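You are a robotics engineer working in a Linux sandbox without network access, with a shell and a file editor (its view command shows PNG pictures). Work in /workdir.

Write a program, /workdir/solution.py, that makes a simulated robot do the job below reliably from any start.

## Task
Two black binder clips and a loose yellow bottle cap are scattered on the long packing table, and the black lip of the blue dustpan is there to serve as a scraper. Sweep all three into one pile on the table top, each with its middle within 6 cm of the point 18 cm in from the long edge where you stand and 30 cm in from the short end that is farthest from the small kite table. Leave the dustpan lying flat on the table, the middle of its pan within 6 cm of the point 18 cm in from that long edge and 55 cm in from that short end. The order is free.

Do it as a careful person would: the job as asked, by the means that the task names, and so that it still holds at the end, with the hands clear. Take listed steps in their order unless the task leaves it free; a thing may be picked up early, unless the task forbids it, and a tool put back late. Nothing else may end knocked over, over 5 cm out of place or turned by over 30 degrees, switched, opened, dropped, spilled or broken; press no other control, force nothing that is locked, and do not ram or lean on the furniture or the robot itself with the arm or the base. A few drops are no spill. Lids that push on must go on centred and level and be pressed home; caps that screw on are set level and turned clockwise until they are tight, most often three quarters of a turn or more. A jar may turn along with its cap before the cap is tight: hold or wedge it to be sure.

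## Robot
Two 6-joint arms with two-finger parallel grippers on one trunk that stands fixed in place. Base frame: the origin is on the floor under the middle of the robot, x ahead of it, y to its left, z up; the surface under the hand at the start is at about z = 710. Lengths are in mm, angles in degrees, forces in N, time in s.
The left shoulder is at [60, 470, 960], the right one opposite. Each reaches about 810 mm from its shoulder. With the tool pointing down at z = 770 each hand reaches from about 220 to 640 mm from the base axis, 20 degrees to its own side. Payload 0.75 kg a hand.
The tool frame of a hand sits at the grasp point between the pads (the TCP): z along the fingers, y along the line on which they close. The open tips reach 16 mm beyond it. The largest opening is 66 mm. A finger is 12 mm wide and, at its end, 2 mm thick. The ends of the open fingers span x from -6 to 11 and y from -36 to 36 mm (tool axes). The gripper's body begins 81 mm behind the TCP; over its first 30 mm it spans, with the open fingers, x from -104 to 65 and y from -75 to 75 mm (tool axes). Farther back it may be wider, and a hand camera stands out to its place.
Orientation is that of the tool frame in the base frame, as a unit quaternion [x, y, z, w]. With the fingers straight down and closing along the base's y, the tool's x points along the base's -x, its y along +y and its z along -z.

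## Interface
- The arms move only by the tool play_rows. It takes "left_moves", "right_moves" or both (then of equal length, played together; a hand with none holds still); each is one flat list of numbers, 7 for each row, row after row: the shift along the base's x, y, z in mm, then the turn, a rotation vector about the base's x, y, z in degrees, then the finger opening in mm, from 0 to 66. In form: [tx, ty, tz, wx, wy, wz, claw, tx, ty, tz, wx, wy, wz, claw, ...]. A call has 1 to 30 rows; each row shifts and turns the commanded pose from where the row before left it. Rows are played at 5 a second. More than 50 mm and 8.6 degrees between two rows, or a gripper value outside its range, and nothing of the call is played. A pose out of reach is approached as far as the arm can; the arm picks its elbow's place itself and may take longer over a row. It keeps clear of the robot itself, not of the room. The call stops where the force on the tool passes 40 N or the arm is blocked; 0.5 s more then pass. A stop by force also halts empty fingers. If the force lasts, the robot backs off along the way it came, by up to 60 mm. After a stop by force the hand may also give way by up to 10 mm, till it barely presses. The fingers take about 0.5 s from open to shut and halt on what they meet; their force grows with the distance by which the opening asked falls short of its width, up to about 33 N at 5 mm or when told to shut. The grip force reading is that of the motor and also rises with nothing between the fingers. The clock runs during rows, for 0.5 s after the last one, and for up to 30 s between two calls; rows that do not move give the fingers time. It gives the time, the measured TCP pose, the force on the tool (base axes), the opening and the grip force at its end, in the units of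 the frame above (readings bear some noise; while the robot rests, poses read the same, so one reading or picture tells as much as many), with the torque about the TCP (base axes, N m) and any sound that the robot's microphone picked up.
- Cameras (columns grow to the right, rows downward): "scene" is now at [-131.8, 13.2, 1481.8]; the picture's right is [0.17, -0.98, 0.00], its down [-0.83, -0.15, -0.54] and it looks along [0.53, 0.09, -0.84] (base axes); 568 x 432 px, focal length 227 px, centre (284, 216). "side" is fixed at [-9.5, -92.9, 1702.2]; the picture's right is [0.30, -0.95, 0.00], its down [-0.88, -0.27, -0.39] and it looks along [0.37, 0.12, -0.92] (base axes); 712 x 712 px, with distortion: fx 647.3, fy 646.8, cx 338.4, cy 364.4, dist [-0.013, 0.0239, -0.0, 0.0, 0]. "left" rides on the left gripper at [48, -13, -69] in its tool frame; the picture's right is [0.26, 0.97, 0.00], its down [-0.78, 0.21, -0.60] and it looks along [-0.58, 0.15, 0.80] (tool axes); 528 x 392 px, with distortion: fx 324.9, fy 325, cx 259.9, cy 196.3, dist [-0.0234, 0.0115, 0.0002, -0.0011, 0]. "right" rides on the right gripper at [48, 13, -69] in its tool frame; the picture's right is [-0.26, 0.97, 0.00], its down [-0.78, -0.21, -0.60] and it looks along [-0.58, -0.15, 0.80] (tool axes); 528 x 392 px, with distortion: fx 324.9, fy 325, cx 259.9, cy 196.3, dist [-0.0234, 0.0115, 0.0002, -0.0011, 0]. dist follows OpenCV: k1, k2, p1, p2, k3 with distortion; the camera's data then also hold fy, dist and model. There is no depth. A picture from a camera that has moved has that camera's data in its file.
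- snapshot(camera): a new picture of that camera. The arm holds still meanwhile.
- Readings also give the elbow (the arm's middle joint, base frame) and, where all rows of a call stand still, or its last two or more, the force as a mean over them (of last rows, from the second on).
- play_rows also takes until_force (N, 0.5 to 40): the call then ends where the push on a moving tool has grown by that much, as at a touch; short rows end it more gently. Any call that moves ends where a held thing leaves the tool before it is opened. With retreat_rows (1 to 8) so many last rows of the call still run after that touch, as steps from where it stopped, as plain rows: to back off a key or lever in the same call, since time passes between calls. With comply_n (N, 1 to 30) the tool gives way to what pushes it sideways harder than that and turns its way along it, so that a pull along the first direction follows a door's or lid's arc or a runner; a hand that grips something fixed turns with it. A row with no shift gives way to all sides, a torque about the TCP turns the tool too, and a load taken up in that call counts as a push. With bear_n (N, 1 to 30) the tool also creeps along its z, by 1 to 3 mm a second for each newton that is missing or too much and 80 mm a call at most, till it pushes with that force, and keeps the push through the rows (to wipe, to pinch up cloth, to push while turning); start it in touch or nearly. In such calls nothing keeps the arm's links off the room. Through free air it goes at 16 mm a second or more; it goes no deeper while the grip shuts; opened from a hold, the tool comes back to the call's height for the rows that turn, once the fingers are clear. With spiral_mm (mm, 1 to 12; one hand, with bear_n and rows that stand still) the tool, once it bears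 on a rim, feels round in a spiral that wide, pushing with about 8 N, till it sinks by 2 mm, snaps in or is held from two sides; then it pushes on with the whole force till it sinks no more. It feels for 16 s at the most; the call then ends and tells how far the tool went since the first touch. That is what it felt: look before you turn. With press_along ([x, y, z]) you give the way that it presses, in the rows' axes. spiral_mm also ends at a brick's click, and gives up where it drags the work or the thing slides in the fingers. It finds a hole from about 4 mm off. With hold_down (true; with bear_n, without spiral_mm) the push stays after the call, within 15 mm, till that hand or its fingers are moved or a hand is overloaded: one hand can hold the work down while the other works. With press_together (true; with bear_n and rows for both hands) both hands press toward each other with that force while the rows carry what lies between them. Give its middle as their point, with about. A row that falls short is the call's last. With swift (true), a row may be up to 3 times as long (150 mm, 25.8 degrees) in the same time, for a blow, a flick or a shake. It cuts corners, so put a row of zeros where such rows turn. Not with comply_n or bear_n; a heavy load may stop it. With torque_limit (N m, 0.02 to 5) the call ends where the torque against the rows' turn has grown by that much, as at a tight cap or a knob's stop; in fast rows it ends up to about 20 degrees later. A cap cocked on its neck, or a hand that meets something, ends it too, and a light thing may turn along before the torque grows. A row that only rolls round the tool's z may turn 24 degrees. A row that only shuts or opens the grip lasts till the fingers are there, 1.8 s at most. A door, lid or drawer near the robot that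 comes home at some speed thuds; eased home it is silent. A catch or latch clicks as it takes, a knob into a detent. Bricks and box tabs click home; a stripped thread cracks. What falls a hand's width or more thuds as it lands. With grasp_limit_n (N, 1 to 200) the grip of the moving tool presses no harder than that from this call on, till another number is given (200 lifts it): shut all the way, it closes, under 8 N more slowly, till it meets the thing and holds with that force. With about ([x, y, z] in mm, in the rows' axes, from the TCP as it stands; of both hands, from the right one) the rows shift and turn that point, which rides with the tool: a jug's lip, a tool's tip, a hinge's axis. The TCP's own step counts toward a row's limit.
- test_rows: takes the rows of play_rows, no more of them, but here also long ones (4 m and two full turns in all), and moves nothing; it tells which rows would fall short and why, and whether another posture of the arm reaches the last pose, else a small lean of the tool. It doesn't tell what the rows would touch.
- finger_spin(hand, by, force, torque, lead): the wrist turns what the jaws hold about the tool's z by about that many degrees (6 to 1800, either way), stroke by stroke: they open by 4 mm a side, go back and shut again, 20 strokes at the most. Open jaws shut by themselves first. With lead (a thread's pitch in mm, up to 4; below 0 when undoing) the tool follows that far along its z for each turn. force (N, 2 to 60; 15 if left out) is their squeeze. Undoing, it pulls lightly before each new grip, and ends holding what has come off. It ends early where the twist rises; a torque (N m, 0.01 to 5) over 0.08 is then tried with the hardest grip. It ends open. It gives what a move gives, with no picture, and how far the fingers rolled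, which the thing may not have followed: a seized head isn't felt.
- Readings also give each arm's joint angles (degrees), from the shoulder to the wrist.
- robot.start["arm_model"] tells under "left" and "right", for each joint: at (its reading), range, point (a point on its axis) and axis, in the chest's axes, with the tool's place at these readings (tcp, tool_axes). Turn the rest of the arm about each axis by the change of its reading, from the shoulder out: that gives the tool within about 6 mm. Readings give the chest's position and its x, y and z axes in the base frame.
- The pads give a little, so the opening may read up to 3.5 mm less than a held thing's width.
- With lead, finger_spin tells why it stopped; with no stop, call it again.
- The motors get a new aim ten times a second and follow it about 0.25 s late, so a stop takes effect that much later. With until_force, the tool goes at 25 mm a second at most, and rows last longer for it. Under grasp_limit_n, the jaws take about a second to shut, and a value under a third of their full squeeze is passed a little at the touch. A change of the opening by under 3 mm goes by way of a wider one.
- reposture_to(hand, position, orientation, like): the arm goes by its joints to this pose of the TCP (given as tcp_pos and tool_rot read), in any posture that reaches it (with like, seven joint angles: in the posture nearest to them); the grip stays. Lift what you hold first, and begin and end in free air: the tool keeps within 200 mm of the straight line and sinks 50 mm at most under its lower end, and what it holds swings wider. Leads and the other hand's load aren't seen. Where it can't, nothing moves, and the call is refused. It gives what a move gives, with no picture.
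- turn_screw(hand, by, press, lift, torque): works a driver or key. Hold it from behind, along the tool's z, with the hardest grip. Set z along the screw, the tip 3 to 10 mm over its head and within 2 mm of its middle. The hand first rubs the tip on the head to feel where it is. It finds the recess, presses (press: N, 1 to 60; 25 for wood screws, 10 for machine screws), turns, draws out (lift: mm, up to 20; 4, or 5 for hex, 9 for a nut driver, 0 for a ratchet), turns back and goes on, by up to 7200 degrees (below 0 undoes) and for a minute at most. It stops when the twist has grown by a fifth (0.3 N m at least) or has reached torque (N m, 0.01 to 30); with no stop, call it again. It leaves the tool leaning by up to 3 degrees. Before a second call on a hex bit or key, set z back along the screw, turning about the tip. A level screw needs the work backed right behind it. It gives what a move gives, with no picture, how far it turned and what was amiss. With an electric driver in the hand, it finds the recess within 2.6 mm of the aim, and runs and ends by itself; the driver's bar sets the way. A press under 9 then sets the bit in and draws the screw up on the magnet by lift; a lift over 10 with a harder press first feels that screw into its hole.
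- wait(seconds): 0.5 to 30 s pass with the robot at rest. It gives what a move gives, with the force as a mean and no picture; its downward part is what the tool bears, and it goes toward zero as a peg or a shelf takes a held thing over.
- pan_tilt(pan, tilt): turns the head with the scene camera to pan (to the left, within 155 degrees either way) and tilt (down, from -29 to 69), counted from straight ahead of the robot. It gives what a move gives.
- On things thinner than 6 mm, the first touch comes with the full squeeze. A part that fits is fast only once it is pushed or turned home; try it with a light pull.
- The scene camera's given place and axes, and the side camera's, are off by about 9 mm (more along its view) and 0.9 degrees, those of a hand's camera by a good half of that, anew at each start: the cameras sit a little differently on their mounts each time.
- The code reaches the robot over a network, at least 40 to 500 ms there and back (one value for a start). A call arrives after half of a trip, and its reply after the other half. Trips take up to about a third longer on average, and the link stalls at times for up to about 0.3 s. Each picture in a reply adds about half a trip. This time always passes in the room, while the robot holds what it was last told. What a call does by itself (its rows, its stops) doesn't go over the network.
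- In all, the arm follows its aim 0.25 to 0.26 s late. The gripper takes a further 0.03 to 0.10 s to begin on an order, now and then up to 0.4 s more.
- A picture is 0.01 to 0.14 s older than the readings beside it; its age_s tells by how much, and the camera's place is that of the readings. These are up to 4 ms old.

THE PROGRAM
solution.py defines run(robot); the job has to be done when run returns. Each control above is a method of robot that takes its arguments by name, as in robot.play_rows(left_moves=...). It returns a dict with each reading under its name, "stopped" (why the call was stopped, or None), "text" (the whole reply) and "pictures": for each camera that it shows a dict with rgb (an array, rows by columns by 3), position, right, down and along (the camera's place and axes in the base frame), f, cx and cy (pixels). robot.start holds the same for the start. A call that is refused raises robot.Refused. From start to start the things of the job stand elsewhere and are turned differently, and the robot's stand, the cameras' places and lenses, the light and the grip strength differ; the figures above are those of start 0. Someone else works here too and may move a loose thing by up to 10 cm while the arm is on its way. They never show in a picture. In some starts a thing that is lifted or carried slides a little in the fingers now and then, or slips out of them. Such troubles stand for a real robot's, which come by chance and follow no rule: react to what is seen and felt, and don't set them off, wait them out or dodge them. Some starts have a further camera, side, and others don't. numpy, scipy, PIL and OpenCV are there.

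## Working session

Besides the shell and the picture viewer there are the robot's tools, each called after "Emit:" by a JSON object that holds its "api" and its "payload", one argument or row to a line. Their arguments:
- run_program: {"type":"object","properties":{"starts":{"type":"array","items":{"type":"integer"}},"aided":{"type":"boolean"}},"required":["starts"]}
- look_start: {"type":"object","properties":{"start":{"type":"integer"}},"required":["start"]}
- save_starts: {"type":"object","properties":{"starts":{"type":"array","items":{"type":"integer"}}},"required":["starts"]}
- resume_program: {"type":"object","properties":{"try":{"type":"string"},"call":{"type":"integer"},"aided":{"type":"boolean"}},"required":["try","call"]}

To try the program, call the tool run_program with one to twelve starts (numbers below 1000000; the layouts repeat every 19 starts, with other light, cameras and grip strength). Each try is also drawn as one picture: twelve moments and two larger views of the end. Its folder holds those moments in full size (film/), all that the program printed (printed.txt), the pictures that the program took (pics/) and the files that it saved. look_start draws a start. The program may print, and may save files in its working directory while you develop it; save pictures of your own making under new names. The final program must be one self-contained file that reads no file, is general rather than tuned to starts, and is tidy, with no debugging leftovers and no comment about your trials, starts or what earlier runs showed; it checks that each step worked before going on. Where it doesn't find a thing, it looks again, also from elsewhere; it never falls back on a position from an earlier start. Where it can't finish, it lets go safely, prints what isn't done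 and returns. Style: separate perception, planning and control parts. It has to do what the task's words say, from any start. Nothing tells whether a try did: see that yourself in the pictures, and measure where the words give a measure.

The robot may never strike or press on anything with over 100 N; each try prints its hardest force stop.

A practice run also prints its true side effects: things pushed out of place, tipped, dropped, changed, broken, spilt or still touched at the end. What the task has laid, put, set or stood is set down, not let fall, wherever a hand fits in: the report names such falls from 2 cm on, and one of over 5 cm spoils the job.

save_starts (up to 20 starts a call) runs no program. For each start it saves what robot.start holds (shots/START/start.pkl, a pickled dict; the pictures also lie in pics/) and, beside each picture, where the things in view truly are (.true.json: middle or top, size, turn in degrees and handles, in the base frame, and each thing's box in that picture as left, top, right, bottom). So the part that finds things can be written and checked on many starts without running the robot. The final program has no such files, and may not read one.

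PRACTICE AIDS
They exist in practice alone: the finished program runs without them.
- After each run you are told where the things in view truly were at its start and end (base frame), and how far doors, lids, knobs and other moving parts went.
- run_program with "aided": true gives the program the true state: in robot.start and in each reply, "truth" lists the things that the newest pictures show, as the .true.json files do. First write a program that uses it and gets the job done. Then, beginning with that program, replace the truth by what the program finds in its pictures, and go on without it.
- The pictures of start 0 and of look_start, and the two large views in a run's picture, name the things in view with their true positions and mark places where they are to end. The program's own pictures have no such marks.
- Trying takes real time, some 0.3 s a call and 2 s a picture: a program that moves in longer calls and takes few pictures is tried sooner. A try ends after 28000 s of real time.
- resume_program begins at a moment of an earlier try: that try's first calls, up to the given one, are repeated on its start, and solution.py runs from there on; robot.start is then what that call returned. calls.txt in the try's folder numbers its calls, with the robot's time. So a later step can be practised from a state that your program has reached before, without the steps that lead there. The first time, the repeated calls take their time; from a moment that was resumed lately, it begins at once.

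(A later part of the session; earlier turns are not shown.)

View /workdir/pics/a.png

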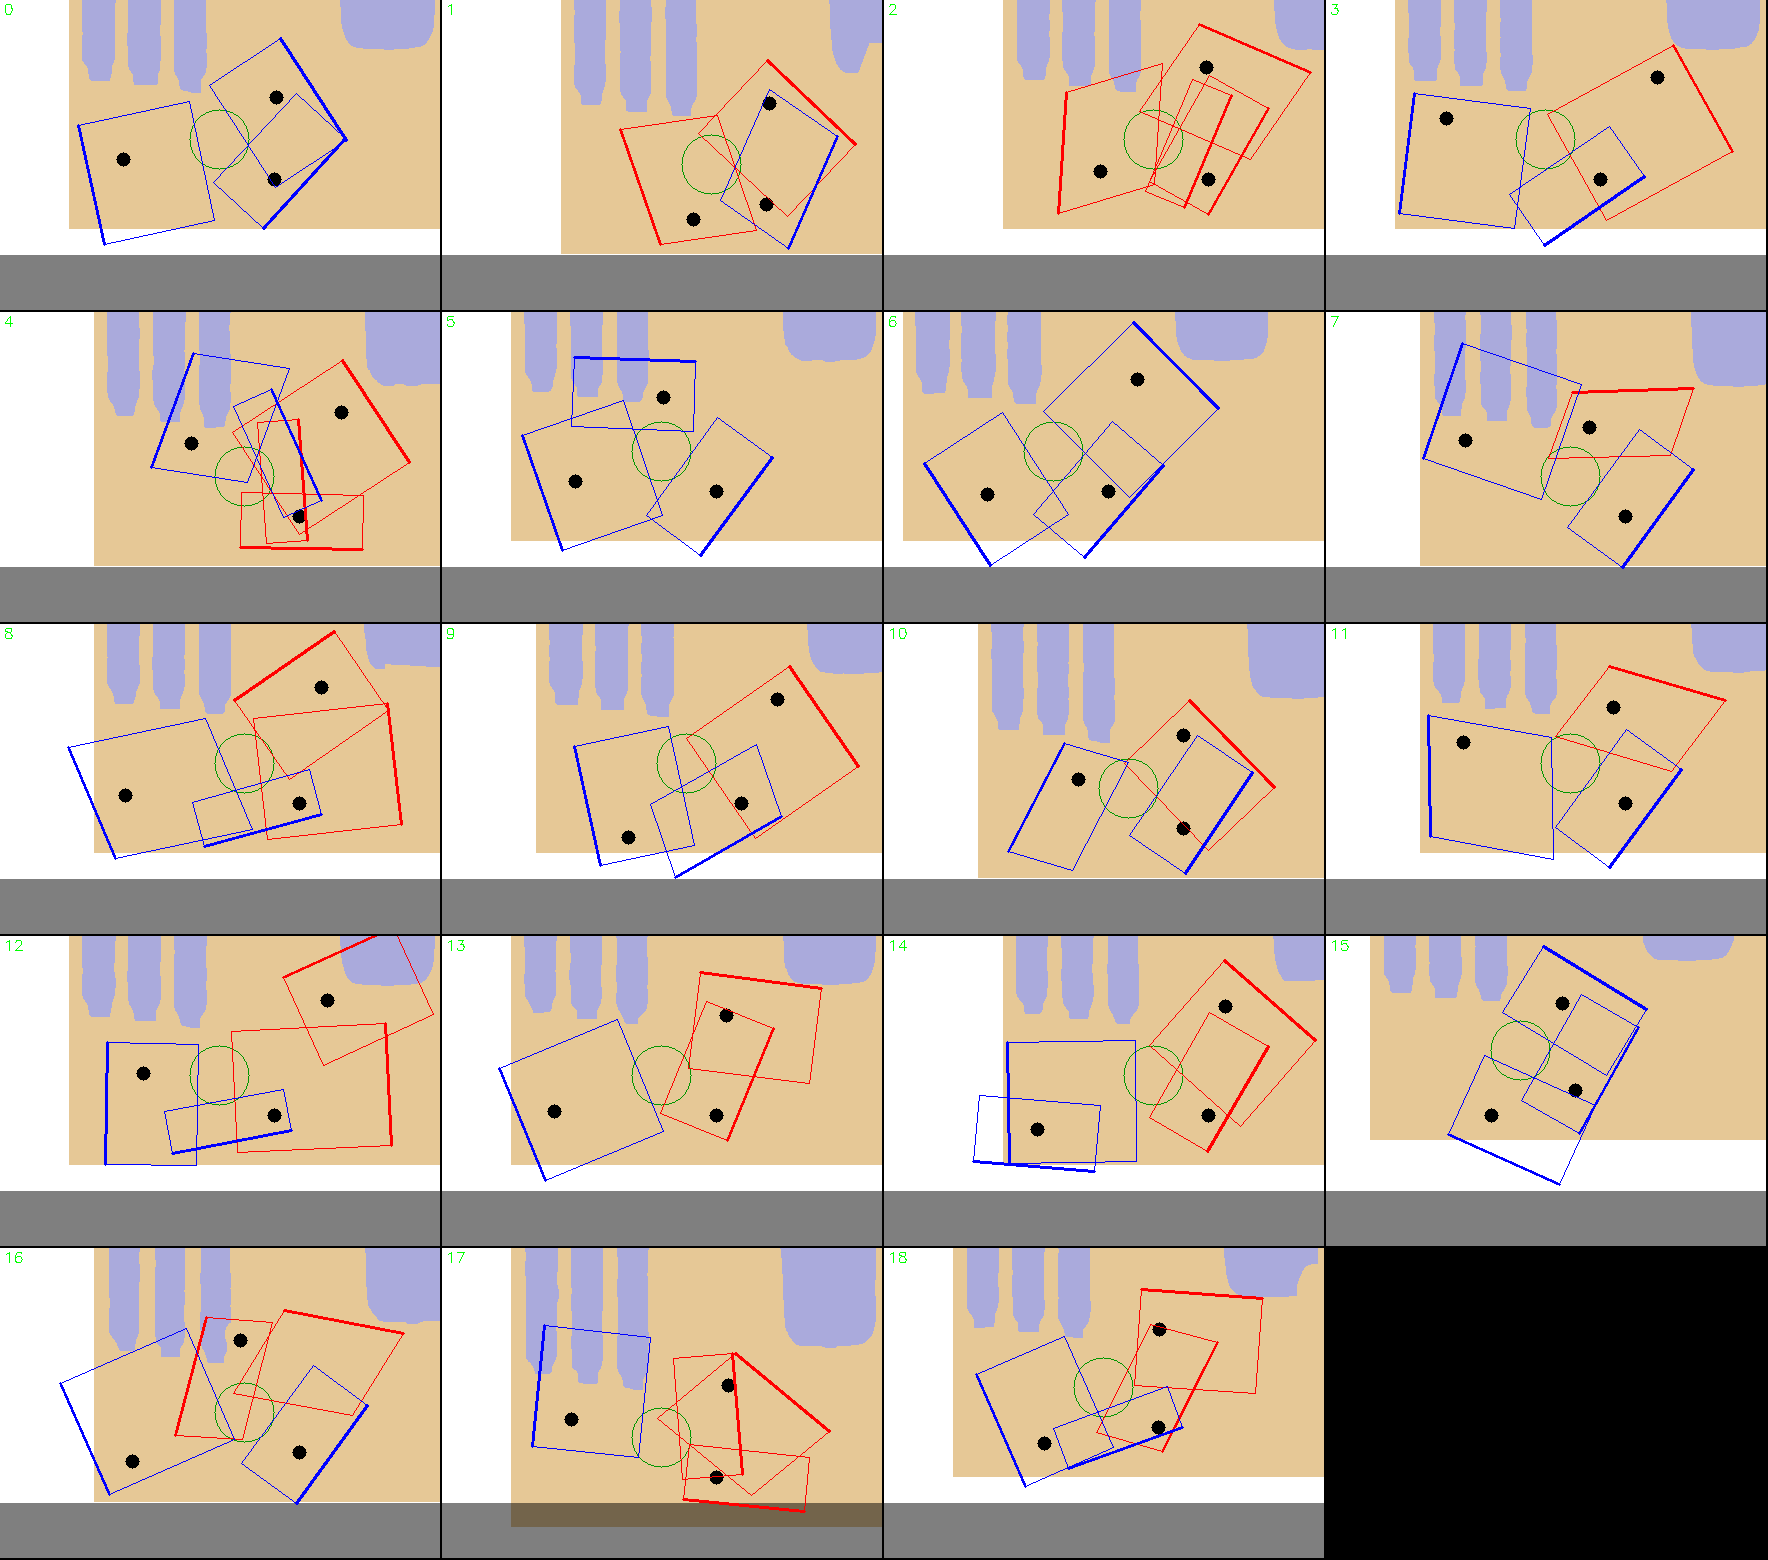

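```bash
cd /workdir && wc -l src/*.py && cat src/00_head.py src/20_planning.py
```

```text
  159 src/00_head.py
  460 src/10_perception.py
  548 src/20_planning.py
  153 src/30_control.py
  312 src/40_job.py
 1632 total
"""Sweep two binder clips and a bottle cap into a pile with a dustpan's lip.

The dustpan is pinched at the root of its handle. That pinch acts as a hinge:
in the air the pan hangs lip down with its handle resting against the hand, and
on the table the lip bears only the pan's own weight. The lip either pushes a
thing ahead of the pan or draws it back toward the hand. Where one arm cannot
reach, it lays the pan down for the other.

Parts: geometry, perception, planning, control, and the job that joins them.
Lengths are in mm and angles in degrees, in the base frame unless noted.
"""
import copy
import itertools
from dataclasses import dataclass, replace

import cv2
import numpy as np
from scipy import ndimage
from scipy.optimize import least_squares
from scipy.spatial.transform import Rotation

# =============================================================================
# Geometry
# =============================================================================

# The task: places are (in from the long edge, in from the short end).
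TABLE_Z = 710.0
PILE_PLACE = (180.0, 300.0)
PAN_PLACE = (180.0, 550.0)
LITTER = ("cap", "clip", "clip")
LITTER_Z = TABLE_Z + 8.0

# The robot.
HANDS = ("left", "right")
SIDE = {"left": 1.0, "right": -1.0}
OTHER = {"left": "right", "right": "left"}
SHOULDER = {hand: np.array([60.0, 470.0 * SIDE[hand], 960.0]) for hand in HANDS}
UPPER_ARM, FOREARM, WRIST_TO_TCP = 306.0, 300.0, 200.0
PLATE_FRONT, PLATE_BACK, PLATE_HALF_WIDTH = 169.3, -233.6, 580.5
PLATE_TOP, PLATE_BOTTOM = 850.5, 800.0
TOOL_DOWN = np.diag([-1.0, 1.0, -1.0])
HAND_CAMERA = np.array([55.0, 0.0, -82.0])      # black, and of a clip's size
OPEN = 66.0
OPEN_FINGER = np.array([[-2.3, 33, 16.7], [7.9, 33, 16.7], [-8.3, 33, -15],
                        [14.8, 33, -15], [-8.3, 46, -15], [14.8, 46, -15]])

# The dustpan, in its own frame: the origin is the middle of the lip's edge and
# x runs from the handle to the lip.
PAN_HALF_WIDTH, PAN_DEPTH, PAN_HEIGHT, PAN_LENGTH = 121.5, 215.5, 48.0, 341.0
LIP_DEPTH = 45.0
PAN_MIDDLE = np.array([-118.0, 0.0, 0.0])
GRIP = np.array([-234.0, 0.0, 41.0])

UP = np.array([0.0, 0.0, 1.0])


def wrap(angle):
    return (angle + 180.0) % 360.0 - 180.0


def length(vectors):
    return np.linalg.norm(vectors, axis=-1)


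def bearing(vectors):
    return np.degrees(np.arctan2(vectors[..., 1], vectors[..., 0]))


def heading(angle):
    """Unit vectors in the table's plane."""
    angle = np.radians(angle)
    return np.stack([np.cos(angle), np.sin(angle)], axis=-1)


def at_height(xy, z):
    xy = np.asarray(xy, float)
    z = np.broadcast_to(z, xy.shape[:-1])
    return np.concatenate([xy, z[..., None]], axis=-1)


def turn(axis, angle):
    """Rotation matrices about "x", "y" or "z"."""
    k = "xyz".index(axis)
    i, j = (k + 1) % 3, (k + 2) % 3
    angle = np.radians(angle)
    matrix = np.zeros(np.shape(angle) + (3, 3))
    matrix[..., k, k] = 1.0
    matrix[..., i, i] = matrix[..., j, j] = np.cos(angle)
    matrix[..., j, i] = np.sin(angle)
    matrix[..., i, j] = -np.sin(angle)
    return matrix


def from_rotvec(vector):
    return Rotation.from_rotvec(np.array(vector, float), degrees=True).as_matrix()


def to_rotvec(matrix):
    return Rotation.from_matrix(matrix).as_rotvec(degrees=True)


class Batch:
    """A record whose fields may be arrays over many alternatives; indexing picks from them."""

    def __getitem__(self, index):
        return type(self)(*(field[index] for field in vars(self).values()))


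@dataclass
class Pose(Batch):
    pos: np.ndarray
    rot: np.ndarray

    def point(self, local):
        return self.pos + self.rot @ np.asarray(local, float)

    def points(self, local):
        return self.pos[..., None, :] + local @ np.swapaxes(self.rot, -1, -2)

    def nudged(self, shift, rotvec, pivot):
        """This pose turned about a point and then shifted."""
        rot = from_rotvec(rotvec)
        return Pose(pivot + shift + rot @ (self.pos - pivot), rot @ self.rot)

    @property
    def yaw(self):
        """Where the lip points, both for the pan and for a tool that holds it."""
        return wrap(bearing(self.rot[..., 1]) - 90.0)


def raised(pose, height):
    return Pose(pose.pos + height * UP, pose.rot)


def pan_pose(lip, yaw, pitch=0.0, lift=0.0, bank=0.0):
    """The pan with the lower end of its lip `lift` above the table."""
    height = TABLE_Z + lift + PAN_HALF_WIDTH * np.abs(np.sin(np.radians(bank)))
    return Pose(at_height(lip, height), turn("z", yaw) @ turn("x", bank) @ turn("y", pitch))


@dataclass
class Table:
    """The table's near corner on the robot's left, away from the kite table."""
    corner: np.ndarray
    yaw: float

    def place(self, from_edge, from_end):
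        return self.corner + from_edge * heading(self.yaw) + from_end * heading(self.yaw - 90)

    def from_edge(self, xy):
        return (xy - self.corner) @ heading(self.yaw)

    def from_end(self, xy):
        return (xy - self.corner) @ heading(self.yaw - 90)

    def inset(self, xy):
        return np.minimum(self.from_edge(xy), self.from_end(xy))


# =============================================================================
# Planning
# =============================================================================

# The hinge angle is the pan's pitch plus the tool's lean away from the lip.
HANGING = 40.0          # usual hinge angle at which the handle rests against the hand
WIDEST_HINGE = 54.0     # the same once the handle has crept in the fingers
PRESS = 3.5             # the hinge is closed this much on landing and again along a stroke
BANK = 5.5              # tilted sideways by this much, the lip scrapes with one end only
CLEARANCE = 32.0        # at this height the lip passes over the things
BACK_OFF = 22.0         # the lip leaves the things by this much before it is lifted
ABOVE_GRIP = 80.0       # the open hand's height over the handle
MAX_REACH = 586.0       # from the shoulder to the wrist
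PLATE_GAP = 20.0

THING_RADIUS, THING_HEIGHT = 16.0, 12.0
# For each kind of thing: its reach from its visible middle (a clip has wires), the
# share of the lip's sideways motion that it follows, how far short of the pile's
# point it is left, and how far off it may end.
THING_REACH = {"cap": 17.0, "clip": 40.0}
FOLLOWING = {"cap": 0.3, "clip": 0.7}
STOP_SHORT = {"cap": 20.0, "clip": 12.0}
IN_PILE = {"cap": 46.0, "clip": 35.0}
LEEWAY = 3.0            # a second look at a thing that has not moved may differ by this much
PAN_IN_PLACE = 45.0

# Plans are rated in points; one is worth about a millimetre of the way to the pile.
EXTRA_STROKE, DEAD_END, GOOD_ENOUGH, WORST_SCORE = 25.0, 60.0, 70.0, -200.0

HAND_POINTS = np.array(list(itertools.product((-104, -45, 10, 65), (-75, 0, 75), (-81, -125))))
PAN_POINTS = np.array(
    [(-x, side * PAN_HALF_WIDTH, top * min(PAN_HEIGHT, 0.3 * x))
     for x in np.linspace(0, PAN_DEPTH, 6) for side in (-1, 1) for top in (0, 1)]
    + [(-x, 0, z) for x in (260, 300, PAN_LENGTH) for z in (35, 62)])
TRAY_POINTS = np.array(list(itertools.product(
    np.linspace(-PAN_DEPTH, 0, 6), np.linspace(-PAN_HALF_WIDTH, PAN_HALF_WIDTH, 7), [0])))


@dataclass
class World:
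    """What is known of the table and the things on it."""
    table: Table
    clutter: np.ndarray
    litter: list

    @property
    def pile(self):
        return self.table.place(*PILE_PLACE)

    @property
    def pan_goal(self):
        return self.table.place(*PAN_PLACE)

    def in_pile(self, thing, leeway=0.0):
        return length(thing.xy - self.pile) <= IN_PILE[thing.kind] + leeway

    def strays(self):
        return [thing for thing in self.litter if not self.in_pile(thing, LEEWAY)]

    def after(self, stroke):
        return replace(self, litter=[replace(t, xy=stroke.meeting(t)[0]) for t in self.litter])

    def all_found(self):
        return len(self.litter) == len(LITTER)

    def pan_in_place(self, pan):
        return length(pan.point(PAN_MIDDLE)[:2] - self.pan_goal) < PAN_IN_PLACE

    def clutter_at(self, xy):
        cells = np.round((xy - MAP_ORIGIN) / MAP_CELL).astype(int)
        cells = np.clip(cells, 0, np.array(self.clutter.shape) - 1)
        return self.clutter[cells[..., 0], cells[..., 1]]


def combinations(*choices):
    """One flat array for each list of choices, together running through them all."""
    return [a.ravel().astype(float) for a in np.meshgrid(*choices, indexing="ij")]


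def lack(value, wanted):
    return np.maximum(wanted - value, 0.0)


# -------------------------------------------------------------------- arms ---

def tool_holding(pan, hinge):
    return Pose(pan.point(GRIP), pan.rot @ turn("y", -hinge) @ TOOL_DOWN)


def pan_held_by(tool, hinge):
    rot = tool.rot @ TOOL_DOWN @ turn("y", hinge)
    return Pose(tool.pos - rot @ GRIP, rot)


def hover(pitch, hinge):
    """A lip height from which the pan may swing fully open and still clear the things."""
    steepest = np.minimum(pitch + lack(hinge, WIDEST_HINGE) + 2, 80.0)
    return CLEARANCE + ((turn("y", steepest) - turn("y", pitch)) @ GRIP)[..., 2]


def lookout(hand, x, y):
    """A tool pose whose camera looks down and inward along the table's near strip."""
    side = SIDE[hand]
    rot = turn("y", 16.0) @ turn("z", -105.0 * side) @ turn("y", 5.0) @ TOOL_DOWN
    return Pose(np.array([x, side * y, 1045.0]), rot)


PARKED = {hand: lookout(hand, 385.0, 410.0) for hand in HANDS}
LOOKOUTS = {hand: [lookout(hand, 330.0, 230.0), lookout(hand, 470.0, 260.0)] for hand in HANDS}


@dataclass
class Posture:
    """Where an arm's elbow and wrist are, and its joint angles from the shoulder out."""
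    elbow: np.ndarray
    wrist: np.ndarray
    swing: np.ndarray
    rise: np.ndarray
    stretch: np.ndarray
    roll: np.ndarray
    bend: np.ndarray
    twist: np.ndarray


def posture(hand, tool):
    wrist = tool.point([0, 0, -WRIST_TO_TCP])
    arm = wrist - SHOULDER[hand]
    span = np.clip(length(arm), 50.0, UPPER_ARM + FOREARM - 0.1)
    rise = np.arctan2(arm[..., 2], length(arm[..., :2])) + np.arccos(
        (UPPER_ARM ** 2 + span ** 2 - FOREARM ** 2) / (2 * UPPER_ARM * span))
    outward = heading(bearing(arm))
    elbow = SHOULDER[hand] + UPPER_ARM * at_height(outward * np.cos(rise)[..., None], np.sin(rise))
    forearm = (wrist - elbow) / length(wrist - elbow)[..., None]
    sideways = at_height(heading(bearing(arm) + 90), 0.0)
    fingers = tool.rot[..., 2]
    roll = np.arctan2((fingers * sideways).sum(-1), (fingers * np.cross(sideways, forearm)).sum(-1))
    local = (forearm[..., None, :] @ tool.rot)[..., 0, :]
    bend = np.arccos(np.clip(local[..., 2], -1, 1))
    twist = np.arctan2(-local[..., 1], -local[..., 0])
    stretch = np.arccos((forearm * (SHOULDER[hand] - elbow)).sum(-1) / UPPER_ARM)
    return Posture(elbow, wrist, bearing(arm), *np.degrees([rise, stretch, roll, bend, twist]))


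def trunk_gap(points):
    """The least distance of points from the plate, its legs and the arms' bases."""
    x, y, z = np.moveaxis(points, -1, 0)
    ahead, off_level = x - PLATE_FRONT, np.maximum(PLATE_BOTTOM - z, z - PLATE_TOP)
    plate = np.where((ahead > 0) & (off_level > 0), np.hypot(ahead, off_level),
                     np.maximum(ahead, off_level))
    posts = np.where((np.abs(y) > 330) | (z < PLATE_BOTTOM), x - 110.0, np.inf)
    return np.minimum(plate, posts).min(-1)


def hands_gap(tool, other_tool):
    return length(tool.point([0, 0, -100]) - other_tool.point([0, 0, -100])) - 260.0


def slack(hand, tool, pan=None):
    """Roughly how many mm tool poses stay from every limit; below 0 they are not allowed."""
    arm = posture(hand, tool)
    span = arm.wrist - SHOULDER[hand]
    limits = [MAX_REACH - length(span), length(span[..., :2]) - 150,
              3 * (70 - np.abs(arm.roll)), 3 * (166 - np.abs(arm.twist)),
              3 * (arm.bend - 12), 3 * (121 - arm.bend),
              trunk_gap(tool.points(HAND_POINTS)) - PLATE_GAP / 2,
              hands_gap(tool, PARKED[OTHER[hand]])]
    if pan is not None:
        limits.append(trunk_gap(pan.points(PAN_POINTS)) - PLATE_GAP)
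    return np.min(limits, axis=0)


def between(hand, start, end, step, turn_step):
    """Tool poses from just after start to end, turning the way that the wrist can."""
    def wound_yaw(tool):
        arm = posture(hand, tool)
        near = arm.swing + arm.twist
        return near + wrap(tool.yaw - near)

    yaws = wound_yaw(start), wound_yaw(end)
    tilt = turn("z", -yaws[0]) @ start.rot
    change = to_rotvec(turn("z", -yaws[1]) @ end.rot @ tilt.T)
    count = int(max(length(end.pos - start.pos) / step,
                    length(change + (yaws[1] - yaws[0]) * UP) / turn_step)) + 1
    share = np.arange(1, count + 1) / count
    return Pose(start.pos + np.outer(share, end.pos - start.pos),
                turn("z", np.interp(share, [0, 1], yaws)) @ from_rotvec(np.outer(share, change)) @ tilt)


def plan_carry(hand, start, end, hinge):
    """Waypoints that take the hanging pan from one tool pose to another, or None."""
    def slack_at(tools):
        return np.min(slack(hand, tools, pan_held_by(tools, hinge)))

    def slack_along(way):
        return min(slack_at(between(hand, a, b, 30, 10)) for a, b in zip([start] + way, way))

    hubs = [np.array([x, SIDE[hand] * y]) for x in (330, 380, 430, 480) for y in (40, 130, 220, 310)]
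    hubs.sort(key=lambda hub: length(hub - start.pos[:2]) + length(hub - end.pos[:2]))
    ways = [[end]] + [[Pose(at_height(hub, p.pos[2]), p.rot) for p in (start, end)] + [end]
                      for hub in hubs]
    for wanted in (15.0, 0.0):
        for way in ways:
            if slack_along(way) >= min(wanted, slack_at(start), slack_at(end)) - 3:
                return way
    return None


def hiding(hand, tool, pan, eye, places):
    """How deep (mm) the arm and the pan reach into the lines of sight to places."""
    arm = posture(hand, tool)
    links = [arm.elbow + share * (end - arm.elbow) for end in (arm.wrist, SHOULDER[hand])
             for share in np.linspace(0, 1, 5)]
    balls = [(np.stack(links, axis=-2), 65.0), (tool.points(HAND_POINTS), 40.0),
             (pan.points(np.vstack([TRAY_POINTS, PAN_POINTS])), 50.0)]
    depth = np.zeros(tool.pos.shape[:-1])
    for xy in places:
        sight = at_height(xy, LITTER_Z) - eye
        sight /= length(sight)
        depth += np.max([lack(length(np.cross(centres - eye, sight)).min(-1), radius)
                         for centres, radius in balls], axis=0)
    return depth


def plan_stand_aside(world, hand, tool, hinge, eye, places):
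    """Waypoints to a near pose in which the hanging pan hides none of the places."""
    if hiding(hand, tool, pan_held_by(tool, hinge), eye, places) == 0:
        return []
    x, y, yaw, pitch = combinations(range(280, 561, 40), SIDE[hand] * np.arange(-80, 481, 40),
                                    tool.yaw + np.arange(-120, 121, 30), (30, 45))
< truncated lines 396-421 >
..., travel):
        return self.start + np.asarray(travel)[..., None] * heading(self.course)

    def landing_points(self, sideways):
        return self.start[..., None, :] + heading(self.front + 90)[..., None, :] * sideways[:, None]

    def gap_at(self, sideways):
        """The lip's height over the table at places along it."""
        slope = np.radians(self.bank)[..., None]
        return PAN_HALF_WIDTH * np.abs(slope) + sideways * slope

    @property
    def overhang(self):
        """The pan's underside meets a thing this much sooner than the lip's edge."""
        return THING_HEIGHT / np.tan(np.radians(self.pitch))

    def stages(self, hinge):
        """Pairs of tool and pan poses: 3 to land, 3 to sweep, 3 to back off and lift."""
        # Near the plate, the lip comes down from farther out and passes under it.
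        nearest = self.landing_points(np.array([-1, 1]) * PAN_HALF_WIDTH)[..., 0].min(-1)
        above = self.start + np.multiply.outer(lack(nearest, PLATE_FRONT + 50), [1, 0])
        pressed, clear = hinge - 2 * PRESS, self.lip_at(self.travel - BACK_OFF)
        # A drawn lip would swing on into the things if lifted before the hinge is open.
        lifted = np.where(self.drawn > 0, max(hinge, HANGING), pressed)
        yaw, bank = self.front + 180 * self.drawn, self.bank * (1 - 2 * self.drawn)
        stages = []
        for lip, lift, angle, if_stuck in (
                (above, hover(self.pitch, hinge), hinge, hinge),
                (self.start, CLEARANCE, hinge, hinge),
                (self.start, 0.0, hinge, hinge),
                (self.start, 0.0, hinge - PRESS, hinge - PRESS),
                (self.lip_at(self.travel / 2), 0.0, hinge - 1.5 * PRESS, hinge - 1.5 * PRESS),
                (self.lip_at(self.travel), 0.0, pressed, pressed),
                (clear, 0.0, pressed, pressed),
                (clear, 0.0, lifted, pressed),
                (clear, hover(self.pitch, lifted), lifted, pressed)):
            tool = tool_holding(pan_pose(lip, yaw, self.pitch, lift, bank), angle)
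            stages.append((tool, pan_held_by(tool, if_stuck)))
        return stages

    def relation(self, xy, travel=0.0):
        """How far a place lies ahead of the lip, and how far to the left of its middle."""
        away = xy - self.lip_at(travel)
        return (away * heading(self.front)).sum(-1), (away * heading(self.front + 90)).sum(-1)

    def meeting(self, thing):
        """Where a thing ends up, and whether the lip may instead lose it on the way."""
        ahead, _ = self.relation(thing.xy)
        forward, leftward = np.moveaxis(heading(self.course - self.front), -1, 0)
        free_run = (ahead - THING_RADIUS - self.drawn * self.overhang) / forward
        _, met_at = self.relation(thing.xy, free_run)
        shove = lack(free_run, self.travel) * ((ahead > 0) & (np.abs(met_at) < PAN_HALF_WIDTH + 28))
        slip = (1 - FOLLOWING[thing.kind]) * shove * leftward
        way = shove[..., None] * heading(self.course) - slip[..., None] * heading(self.front + 90)
        contact = np.stack([met_at, met_at - slip], axis=-1)
        grazed = (np.abs(contact) > PAN_HALF_WIDTH - 30) | (self.gap_at(contact) > 7.5)
        return thing.xy + way, grazed.any(-1)


def work_left(world, thing, xy):
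    """A cost for a thing lying at xy: one more stroke unless it is well inside the pile."""
    distance = length(xy - world.pile)
    outside = np.clip((distance - IN_PILE[thing.kind] + 14) / 14, 0, 1)
    awkward = lack(xy[..., 0], PLATE_FRONT + 100) + lack(world.table.inset(xy), 90)
    hemmed_in = np.mean([world.clutter_at(xy + radius * heading(angle)) > 0
                         for radius in (30, 60) for angle in range(0, 360, 45)], axis=0)
    return 0.6 * distance + 90 * outside + 2 * awkward + 80 * hemmed_in


def candidate_strokes(target, aims, distance):
    """Strokes that move a thing by a distance in one of some directions."""
    aim, skew, offset, banked, pitch, drawn = combinations(
        aims, (0, -11, 11, -21, 21), (0, -35, 35, -60, 60, -80, 80), (0, 1), (31, 39, 47, 55), (0, 1))
    front = aim + FOLLOWING[target.kind] * skew
    run_up = THING_REACH[target.kind] + 18.0
    travel = (run_up - THING_RADIUS + distance * heading(front - aim)[:, 0]) / heading(skew)[:, 0]
    effort = 0.004 * offset ** 2 + 0.06 * (pitch - 44 + 5 * drawn) ** 2 + np.abs(skew) + 15 * banked
    strokes = Stroke(target.xy + heading(front + 90) * offset[:, None], front - skew, front,
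                     travel, drawn, pitch, BANK * banked * np.sign(offset), -effort)
    strokes.start = strokes.lip_at(-(run_up + drawn * strokes.overhang) / heading(skew)[:, 0])
    return strokes[~strokes.meeting(target)[1] & ((banked == 0) | (offset != 0))]


def litter_score(world, strokes, thing):
    """What strokes gain or spoil for one thing; -inf where they must not be made."""
    ahead, sideways = strokes.relation(thing.xy)
    under_pan = (ahead > 0) == (strokes.drawn > 0)
    landing = np.hypot(lack(under_pan * strokes.overhang, np.abs(ahead)),
                       lack(PAN_HALF_WIDTH, np.abs(sideways)))
    farthest, grazed = strokes.meeting(thing)
    after = np.where(grazed[:, None], thing.xy, farthest)
    score = (work_left(world, thing, thing.xy) - work_left(world, thing, after)
             - 4 * lack(landing, THING_REACH[thing.kind] + 12)
             - grazed * np.minimum(length(farthest - thing.xy), 40))
    allowed = ((landing > 25)
               & (world.table.inset(farthest) >= min(70, world.table.inset(thing.xy) - 5))
               & (farthest[:, 0] >= min(PLATE_FRONT + 80, thing.xy[0] - 5)))
    return np.where(allowed, score, -np.inf)


def clutter_score(world, strokes):
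    """Penalties for how far strokes may shift the middles of other things.

    A lip that runs into a flat thing shoves it along; one that lands on it takes it
    less far. Pushed across its end, a long thing turns more than it shifts.
    """
    sideways = np.r_[-140, np.linspace(-125, 125, 17), 140]
    chance = (np.where(np.abs(sideways) < 130, 1.0, 0.35)
              * np.interp(strokes.gap_at(sideways), [4, 10], [1.0, 0.1]))
    progress = np.linspace(0, 1, 12)
    way = (strokes.lip_at(strokes.travel) - strokes.start)[:, None] * progress[:, None]
    met = world.clutter_at(strokes.landing_points(sideways)[:, None] + way[:, :, None])
    score = np.zeros(len(met))
    for number in np.flatnonzero(np.bincount(met.ravel())[1:]) + 1:
        touch = ((met == number) * chance[:, None]).max(2)
        share = (touch * (1.05 - progress)).max(1) * np.where(touch[:, 0] == 1, 0.6, 1.0)
        points = MAP_XY[world.clutter == number]
        lengthwise = bearing(points.mean(0) - points[np.argmin(length(points - world.pile))])
        shift = share * strokes.travel * length(heading(strokes.course - lengthwise) * [1.0, 0.4])
        score -= 3 * shift
    return score


def edge_score(world, strokes):
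    """Penalties for a pan that lands beyond the table's edge."""
    lip = strokes.landing_points(np.linspace(-PAN_HALF_WIDTH, PAN_HALF_WIDTH, 17))
    overboard = (world.table.inset(lip) < 8).mean(1)
    weight = strokes.start + heading(strokes.front) * np.where(strokes.drawn > 0, 100, -100)[:, None]
    score = -25 * overboard - 0.3 * lack(world.table.inset(weight), 30)
    return np.where((overboard < 0.6) | (strokes.drawn > 0), score, -np.inf)


def rated(world, strokes, made):
    """The strokes that may be made, with their scores; repeating an earlier one rates lower."""
    for thing in world.litter:
        strokes.score += litter_score(world, strokes, thing)
    strokes.score += clutter_score(world, strokes) + edge_score(world, strokes)
    for earlier in made:
        strokes.score -= 25 * ((strokes.drawn == earlier.drawn)
                               & (np.abs(wrap(strokes.front - earlier.front)) < 25)
                               & (length(strokes.start - earlier.start) < 80))
    return strokes[strokes.score > WORST_SCORE]


def best_in_reach(strokes, hand, hinge):
    """The best of the rated strokes that a hand can make, or None."""
    best, order = None, np.argsort(-strokes.score)
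    for first in range(0, len(order), 300):
        some = strokes[order[first:first + 300]]
        if best is not None and best.score >= some.score[0]:
            break
        room = np.min([slack(hand, *stage) for stage in some.stages(hinge)], axis=0)
        some.score = np.where(room >= 0, some.score - lack(room, 20), -np.inf)
        if some.score.max() > (-np.inf if best is None else best.score):
            best = some[np.argmax(some.score)]
    return best


@dataclass
class StrokePlanner:
    """Chooses strokes for one hand, leaving to the other what it does better by `loyalty`."""
    hand: str
    hinge: float
    loyalty: float
    made: list

    def best_of(self, world, strokes, hands=HANDS):
        """For each hand that can make one of the strokes: its worth, the hand and the stroke."""
        strokes = rated(world, strokes, self.made)
        for hand in hands:
            own = hand == self.hand
            if stroke := best_in_reach(strokes, hand, self.hinge if own else HANGING):
                yield stroke.score - (0.0 if own else self.loyalty), hand, stroke

    def direct(self, world, index):
        thing = world.litter[index]
        way = world.pile - thing.xy
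        aims = bearing(way) + np.array([0, -1, 1]) * np.degrees(np.arctan2(16, length(way)))
        return self.best_of(world, candidate_strokes(thing, aims, length(way) - STOP_SHORT[thing.kind]))

    def detours(self, world, index):
        """First strokes to places from which a second one does better."""
        thing = world.litter[index]
        way = world.pile - thing.xy
        for veer, distance in itertools.product(range(-80, 81, 20), (45, 90, 150)):
            if length(way - distance * heading(bearing(way) + veer)) > length(way) + 30:
                continue
            strokes = candidate_strokes(thing, [bearing(way) + veer], distance)
            for worth, hand, stroke in self.best_of(world, strokes, [self.hand]):
                rest = [option[0] for option in self.direct(world.after(stroke), index)]
                yield worth - EXTRA_STROKE + max(rest + [-DEAD_END]), hand, stroke

    def next_stroke(self, world):
        best_worth, best = WORST_SCORE, None
        for index, thing in enumerate(world.litter):
            if world.in_pile(thing):
                continue
            options = list(self.direct(world, index))
            if all(worth < work_left(world, thing, thing.xy) - GOOD_ENOUGH for worth, *_ in options):
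                options += self.detours(world, index)
            for worth, hand, stroke in sorted(options, key=lambda option: option[0])[-1:]:
                if hand == self.hand and worth > best_worth:
                    best_worth, best = worth, stroke
        return best


# ------------------------------------------------- picking up, laying down ---

@dataclass
class Rest(Batch):
    """Where the pan lies, and how a hand gets it up from there or down to there."""
    lip: np.ndarray
    yaw: np.ndarray
    lean: np.ndarray
    slide: np.ndarray   # away from the plate, before the pan's rear comes up

    def stages(self, hinge):
        """Pairs of tool and pan poses, from lying flat to hanging."""
        out = self.lip + np.multiply.outer(self.slide, [1.0, 0.0])
        steep = np.clip(hinge - self.lean, 14.0, 40.0)
        stages = []
        for lip, pitch, lift, angle in (
                (self.lip, 0.0, 0.0, self.lean),
                (self.lip, 4.0, 0.0, self.lean + 4),
                (out, 6.0, 0.0, self.lean + 6),
                (out, (6 + steep) / 2, 0.0, (self.lean + 6 + hinge) / 2),
                (out, steep, 0.0, hinge),
                (out, steep, hover(steep, hinge), hinge)):
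            pan = pan_pose(lip, self.yaw, pitch, lift)
            stages.append((tool_holding(pan, angle), pan))
        return stages

    def slack(self, hand, hinge):
        stages = self.stages(hinge)
        return np.min([slack(hand, raised(stages[0][0], ABOVE_GRIP))]
                      + [slack(hand, *stage) for stage in stages], axis=0)

    def effort(self):
        return 0.03 * (self.lean - 8) ** 2 + 0.15 * self.slide

    def litter_gap(self, litter):
        """The least distance between the tray and the things, all along the slide."""
        gap = np.full(np.shape(self.yaw), np.inf)
        for thing, share in itertools.product(litter, (0, 0.5, 1)):
            away = thing.xy - self.lip - np.multiply.outer(self.slide, [share, 0])
            along = np.abs((away * heading(self.yaw)).sum(-1) + PAN_DEPTH / 2)
            beside = np.abs((away * heading(self.yaw + 90)).sum(-1))
            distance = np.hypot(lack(PAN_DEPTH / 2, along), lack(PAN_HALF_WIDTH, beside))
            gap = np.minimum(gap, distance - THING_REACH[thing.kind])
        return gap


LEANS = (-30, -15, 0, 8, 16, 24)
SLIDES = (0, 35, 70, 120)


def plan_rests(world, hand, hinge, lips, yaws):
    """For each flat pose of the pan, a hand's best Rest and its cost (inf if there is none)."""
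    index, lean, slide = combinations(range(len(yaws)), LEANS, SLIDES)
    rests = Rest(lips[index.astype(int)], yaws[index.astype(int)], lean, slide)
    room = rests.slack(hand, hinge)
    cost = rests.effort() + 1.5 * lack(room, 25) + 2 * lack(rests.litter_gap(world.litter), 15)
    cost = np.where(room >= 0, cost, np.inf).reshape(len(yaws), -1)
    return rests[np.arange(len(yaws)) * cost.shape[1] + cost.argmin(1)], cost.min(1)


def plan_pick_up(world, hand, pan):
    rests, cost = plan_rests(world, hand, HANGING, pan.pos[None, :2], np.array([pan.yaw]))
    return rests[0] if np.isfinite(cost[0]) else None


def plan_lay_down(world, hand, hinge, taker=None):
    """Where to lay the pan: at its goal, or near it for a hand to take again; or None."""
    offsets = np.arange(-24, 25, 12) if taker is None else np.arange(-160, 161, 32)
    dx, dy, yaws = combinations(offsets, offsets, range(-180, 180, 15))
    lips = world.pan_goal + np.c_[dx, dy] - PAN_MIDDLE[0] * heading(yaws)
    pans = pan_pose(lips, yaws)
    trays = pans.points(TRAY_POINTS)[..., :2]
    inset = world.table.inset(trays).min(1)
    gap = Rest(lips, yaws, 0 * yaws, 0 * yaws).litter_gap(world.litter)
    cost = (np.hypot(dx, dy) * (1.2 if taker is None else 0.1) + lack(inset, 25)
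            + 600 * (world.clutter_at(trays) > 0).mean(1))
    for thing in world.litter:
        cost += 0.4 * lack(length(pans.point([-300, 0, 0])[:, :2] - thing.xy), 90)
    free = np.flatnonzero((inset > 0) & (gap > 8))
    if not len(free):
        return None
    rests, own_cost = plan_rests(world, hand, hinge, lips[free], yaws[free])
    cost = cost[free] + own_cost
    if taker is not None:
        cost += plan_rests(world, taker, HANGING, lips[free], yaws[free])[1]
    return rests[np.argmin(cost)] if np.isfinite(cost.min()) else None
```

```bash
cd /workdir && cat src/40_job.py
```

```text
# =============================================================================
# The job
# =============================================================================

MAX_STEPS = 50
MAX_STROKES_IN_HOLD = 5


def merged(known, seen):
    """Sightings from one more view added to those from the views before."""
    known = list(known)
    earlier = list(known)
    for thing in seen:
        twins = [t for t in earlier if t.kind == thing.kind and length(t.xy - thing.xy) < 30]
        if twins:
            earlier = [t for t in earlier if t is not twins[0]]
        elif sum(t.kind == thing.kind for t in known) < LITTER.count(thing.kind):
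            known.append(thing)
    return known


class Job:
    def __init__(self, robot):
        self.rig = Rig(robot)
        self.world = None
        self.clear_view = None      # the last look at the table with both hands away
        self.pan = None             # where the pan lay in it
        self.holder = None          # the arm that has the pan
        self.hinge = HANGING
        self.next_hand = "right"
        self.handed_over = False
        self.just_surprised = False
        self.missed_with_pan_up = False
        self.strokes = []
        self.strokes_in_hold = 0
        self.expected = []          # where the things should be after the last stroke

    # ------------------------------------------------------------ looking ---

    def hand_views(self):
        """Views from the free hands: from where they are parked, then from elsewhere."""
        free = [arm for arm in self.rig.arms.values() if arm is not self.holder]
        for arm in free:
            arm.park()
            yield arm.view()
        for number, arm in itertools.product(range(2), free):
            pose = LOOKOUTS[arm.hand][number]
            if self.holder is None or hands_gap(pose, self.holder.tool) > 20:
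                arm.move([pose], FREE_PACE)
                view = arm.view()
                arm.park()
                yield view

    def survey(self):
        """Find the table's corner, with the head turned so that it sees the pan as well."""
        for pan in (0, 12, -12):
            self.rig.turn_head(pan)
            scene = self.rig.scene()
            if (table := find_short_end(scene)) and find_pan(scene):
                break
        else:
            raise GiveUp("the table's end or the dustpan was not found")
        litter = find_litter(scene, table)
        for view in self.hand_views():
            found = register(view, table, litter, edge_known=False)
            if found:
                self.world = World(found[1], np.zeros(MAP_XY.shape[:2], int), litter)
                return
        raise GiveUp("the table's long edge was not found")

    def search(self, scene, known=()):
        """Look for the litter, from as many places as it takes."""
        table = self.world.table
        litter = merged(find_litter(scene, table), known)
        views = self.hand_views()
        while len(litter) < len(LITTER) and (view := next(views, None)):
            found = register(view, table, litter, edge_known=True)
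            if found:
                litter = merged(litter, find_litter(found[0], table))
        return litter

    def look_with_free_hands(self):
        self.park_both()
        if self.world is None:
            self.survey()
        world, scene = self.world, self.rig.scene()
        self.clear_view, self.pan = scene, find_pan(scene)
        world.litter = self.search(scene)
        self.expected = [thing.xy for thing in world.litter]
        if self.pan is None:
            raise Setback("the dustpan is not seen lying on the table")
        world.clutter = find_clutter(scene, world.table, world.litter, self.pan)

    def look_past_pan(self):
        """Find the litter while the pan is held, moving it out of the way as needed."""
        arm, places, litter = self.holder, self.expected, []
        scene = self.rig.scene()
        self.check_hold(scene)
        for _ in range(2):
            if way := plan_stand_aside(self.world, arm.hand, arm.tool, self.hinge, scene.camera.pos, places):
                arm.move(way, CARRY_PACE)
                scene = self.rig.scene()
                self.check_hold(scene)
            litter = self.search(scene, litter)
            if len(litter) == len(LITTER):
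                break
            places = [thing.xy for thing in self.world.litter] + [self.held_pan().pos[:2]]
        self.world.litter = litter
        self.missed_with_pan_up = not self.world.all_found()
        self.expected = [thing.xy for thing in litter]

    def held_pan(self):
        return pan_held_by(self.holder.tool, self.hinge)

    def check_hold(self, scene):
        """See how the pan hangs now, since it may have slid in the fingers."""
        error = held_pan_error(scene, self.held_pan())
        if error is not None:
            shift, rotvec, swing = error
            tool = self.holder.tool
            self.holder.is_truly_at(tool.nudged(shift, rotvec, tool.pos))
            self.hinge += swing

    def hold_is_sound(self):
        return -8 < self.hinge < WIDEST_HINGE + 3

    def confirm_before_landing(self):
        """With the pan in the air, check the hold and that no thing has left its place."""
        scene = self.rig.scene()
        self.check_hold(scene)
        moved = any(all(length(seen.xy - thing.xy) > 26 for thing in self.world.litter)
                    for seen in find_litter(scene, self.world.table))
        self.just_surprised = moved and not self.just_surprised
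        if self.just_surprised:
            raise Setback("a thing is not where it was seen")

    def confirm_pan_stayed(self):
        if pan_mismatch(self.rig.scene(), self.pan) > pan_mismatch(self.clear_view, self.pan) + 0.01:
            raise Setback("the dustpan is not where it was seen")

    # ------------------------------------------------------------- acting ---

    def pick_up(self, arm, rest):
        stages = [tool for tool, _ in rest.stages(HANGING)]
        grasp = tool_holding(self.pan, rest.lean)
        arm.move([raised(grasp, ABOVE_GRIP + 50), raised(grasp, ABOVE_GRIP)], FREE_PACE)
        arm.settle(raised(grasp, ABOVE_GRIP), within=12.0)
        self.confirm_pan_stayed()
        view = calibrate_hand(arm.view(), arm.reading(), arm.finger_mask)
        tool = tool_over_pan(view, arm.reading(), self.pan)
        if tool is None:
            raise Setback("the dustpan is not under the hand")
        arm.is_truly_at(tool)
        arm.move([raised(grasp, 45), raised(grasp, 25)], FINE_PACE)
        arm.move([grasp], FINE_PACE)
        arm.settle(grasp, within=3.0)
        self.confirm_pan_stayed()
        self.holder, self.hinge, self.strokes_in_hold = arm, HANGING, 0
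        arm.grip(0.0)
        if not arm.holds_handle():
            raise Setback("the fingers missed the handle")
        arm.move(stages[1:3], FINE_PACE)
        arm.move(stages[3:], FINE_PACE)

    def carry(self, tool):
        arm = self.holder
        way = plan_carry(arm.hand, arm.tool, tool, self.hinge)
        if way is None:
            raise Setback("there is no clear way for the dustpan")
        arm.move(way, CARRY_PACE)

    def sweep(self, stroke):
        self.strokes_in_hold += 1
        self.carry(stroke.stages(self.hinge)[0][0])
        self.confirm_before_landing()
        if not self.hold_is_sound():
            raise Setback("the dustpan has slid in the fingers")
        self.strokes.append(stroke)
        self.expected = [thing.xy for thing in self.world.after(stroke).litter]
        stages = [tool for tool, _ in stroke.stages(self.hinge)]
        self.hinge -= 2 * PRESS
        for part in (stages[1:2], stages[2:4], stages[4:5], stages[5:6], stages[6:7], stages[7:]):
            self.holder.move(part, FINE_PACE)

    def lay_down(self, rest):
        self.carry(rest.stages(self.hinge)[-1][0])
        self.confirm_before_landing()
        self.next_hand, self.handed_over = OTHER[self.holder.hand], True
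        self.lower(rest)
        self.let_go()

    def lower(self, rest):
        stages = [tool for tool, _ in rest.stages(self.hinge)][::-1]
        for part in (stages[1:3], stages[3:5], [raised(stages[5], -3)]):
            self.holder.move(part, FINE_PACE)

    def let_go(self):
        arm = self.holder
        arm.grip(OPEN)
        self.holder = None
        arm.is_truly_at(arm.reading())
        arm.move([raised(arm.tool, lack(arm.tool.pos[2], TABLE_Z + GRIP[2] + ABOVE_GRIP))], CARRY_PACE)

    def lift_clear(self):
        """Get the lip off the table again after a move that was cut short."""
        pan, tool = self.held_pan(), self.holder.tool
        if pan.pos[2] < TABLE_Z + CLEARANCE / 2:
            outward = lack(pan.points(PAN_POINTS)[:, 0].min(), PLATE_FRONT + PLATE_GAP)
            shift = [outward, 0.0, TABLE_Z + 2 * CLEARANCE - pan.pos[2]]
            self.holder.move([Pose(tool.pos + shift, tool.rot)], FINE_PACE)

    def park_both(self):
        for arm in self.rig.arms.values():
            arm.park()

    # ----------------------------------------------------------- deciding ---

    def best_stroke(self, hand, hinge=HANGING):
        """A hand's next stroke. Once the pan has changed hands, it does so less readily."""
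        loyalty = 60 if self.handed_over else 30
        return StrokePlanner(hand, hinge, loyalty, self.strokes).next_stroke(self.world)

    def sweeper(self, first):
        """The hand that has a stroke to make with a fresh grip, or None."""
        return next((hand for hand in (first, OTHER[first]) if self.best_stroke(hand)), None)

    def step_with_pan(self):
        """Make one stroke, or lay the pan down: at its goal, or to be taken again."""
        self.lift_clear()
        self.look_past_pan()
        world, hand, hinge = self.world, self.holder.hand, self.hinge
        grip_is_good = self.strokes_in_hold < MAX_STROKES_IN_HOLD and self.hold_is_sound()
        if grip_is_good and (stroke := self.best_stroke(hand, hinge)):
            self.sweep(stroke)
        elif rest := (plan_lay_down(world, hand, hinge, self.sweeper(OTHER[hand]))
                      or plan_lay_down(world, hand, hinge, OTHER[hand])):
            self.lay_down(rest)
        elif stroke := StrokePlanner(hand, hinge, np.inf, self.strokes).next_stroke(world):
            self.sweep(stroke)
        else:
            raise GiveUp("no stroke is left and there is no room for the dustpan")

    def step_without_pan(self):
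        """Look at everything and pick the pan up. Returns False if it is no longer needed."""
        self.look_with_free_hands()
        sweeper = self.sweeper(self.next_hand) if self.world.strays() else None
        may_cover_a_thing = not self.world.all_found() and not self.missed_with_pan_up
        if sweeper is None and self.world.pan_in_place(self.pan) and not may_cover_a_thing:
            return False
        first = sweeper or self.next_hand
        for hand in (first, OTHER[first]):
            if rest := plan_pick_up(self.world, hand, self.pan):
                self.pick_up(self.rig.arms[hand], rest)
                return True
        raise GiveUp("the dustpan's handle is out of reach")

    def work(self):
        for _ in range(MAX_STEPS):
            try:
                if self.holder is not None and not self.holder.holds_handle():
                    self.let_go()
                if self.holder is not None:
                    self.step_with_pan()
                elif not self.step_without_pan():
                    return
            except Setback as setback:
                print(f"Trying again: {setback}")
        raise GiveUp("too many attempts were needed")

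    def leave_safely(self):
        """Put the pan down if it is still held, and take the hands away."""
        if self.holder is not None and self.holder.holds_handle():
            self.lift_clear()
            world, hand, pan = self.world, self.holder.hand, self.held_pan()
            rest = plan_lay_down(world, hand, self.hinge) or plan_lay_down(world, hand, self.hinge, hand)
            way = rest and plan_carry(hand, self.holder.tool, rest.stages(self.hinge)[-1][0], self.hinge)
            self.holder.move(way or [], CARRY_PACE)
            self.lower(rest if way else Rest(pan.pos[:2], pan.yaw, 8.0, 0.0))
        if self.holder is not None:
            self.let_go()
        self.park_both()
        if self.world is not None:
            self.look_with_free_hands()

    def not_done(self):
        """What the last look showed to be left, in words."""
        if self.world is None:
            return ["nothing has been swept, and the dustpan has not been moved"]
        left = [f"a {thing.kind} is not in the pile" for thing in self.world.strays()]
        if not self.world.all_found():
            left.append("not all three things were found")
        if self.holder is not None or self.pan is None or not self.world.pan_in_place(self.pan):
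            left.append("the dustpan does not lie at its place")
        return left


def run(robot):
    job = Job(robot)
    try:
        job.work()
    except GiveUp as reason:
        print(f"Stopping, as {reason}.")
        for _ in range(3):
            try:
                job.leave_safely()
                break
            except Setback as setback:
                print(f"While stopping, {setback}.")
    if left := job.not_done():
        print(f"Not done: {'; '.join(left)}.")
    else:
        print("The clips and the cap are in the pile, and the dustpan lies at its place.")
```

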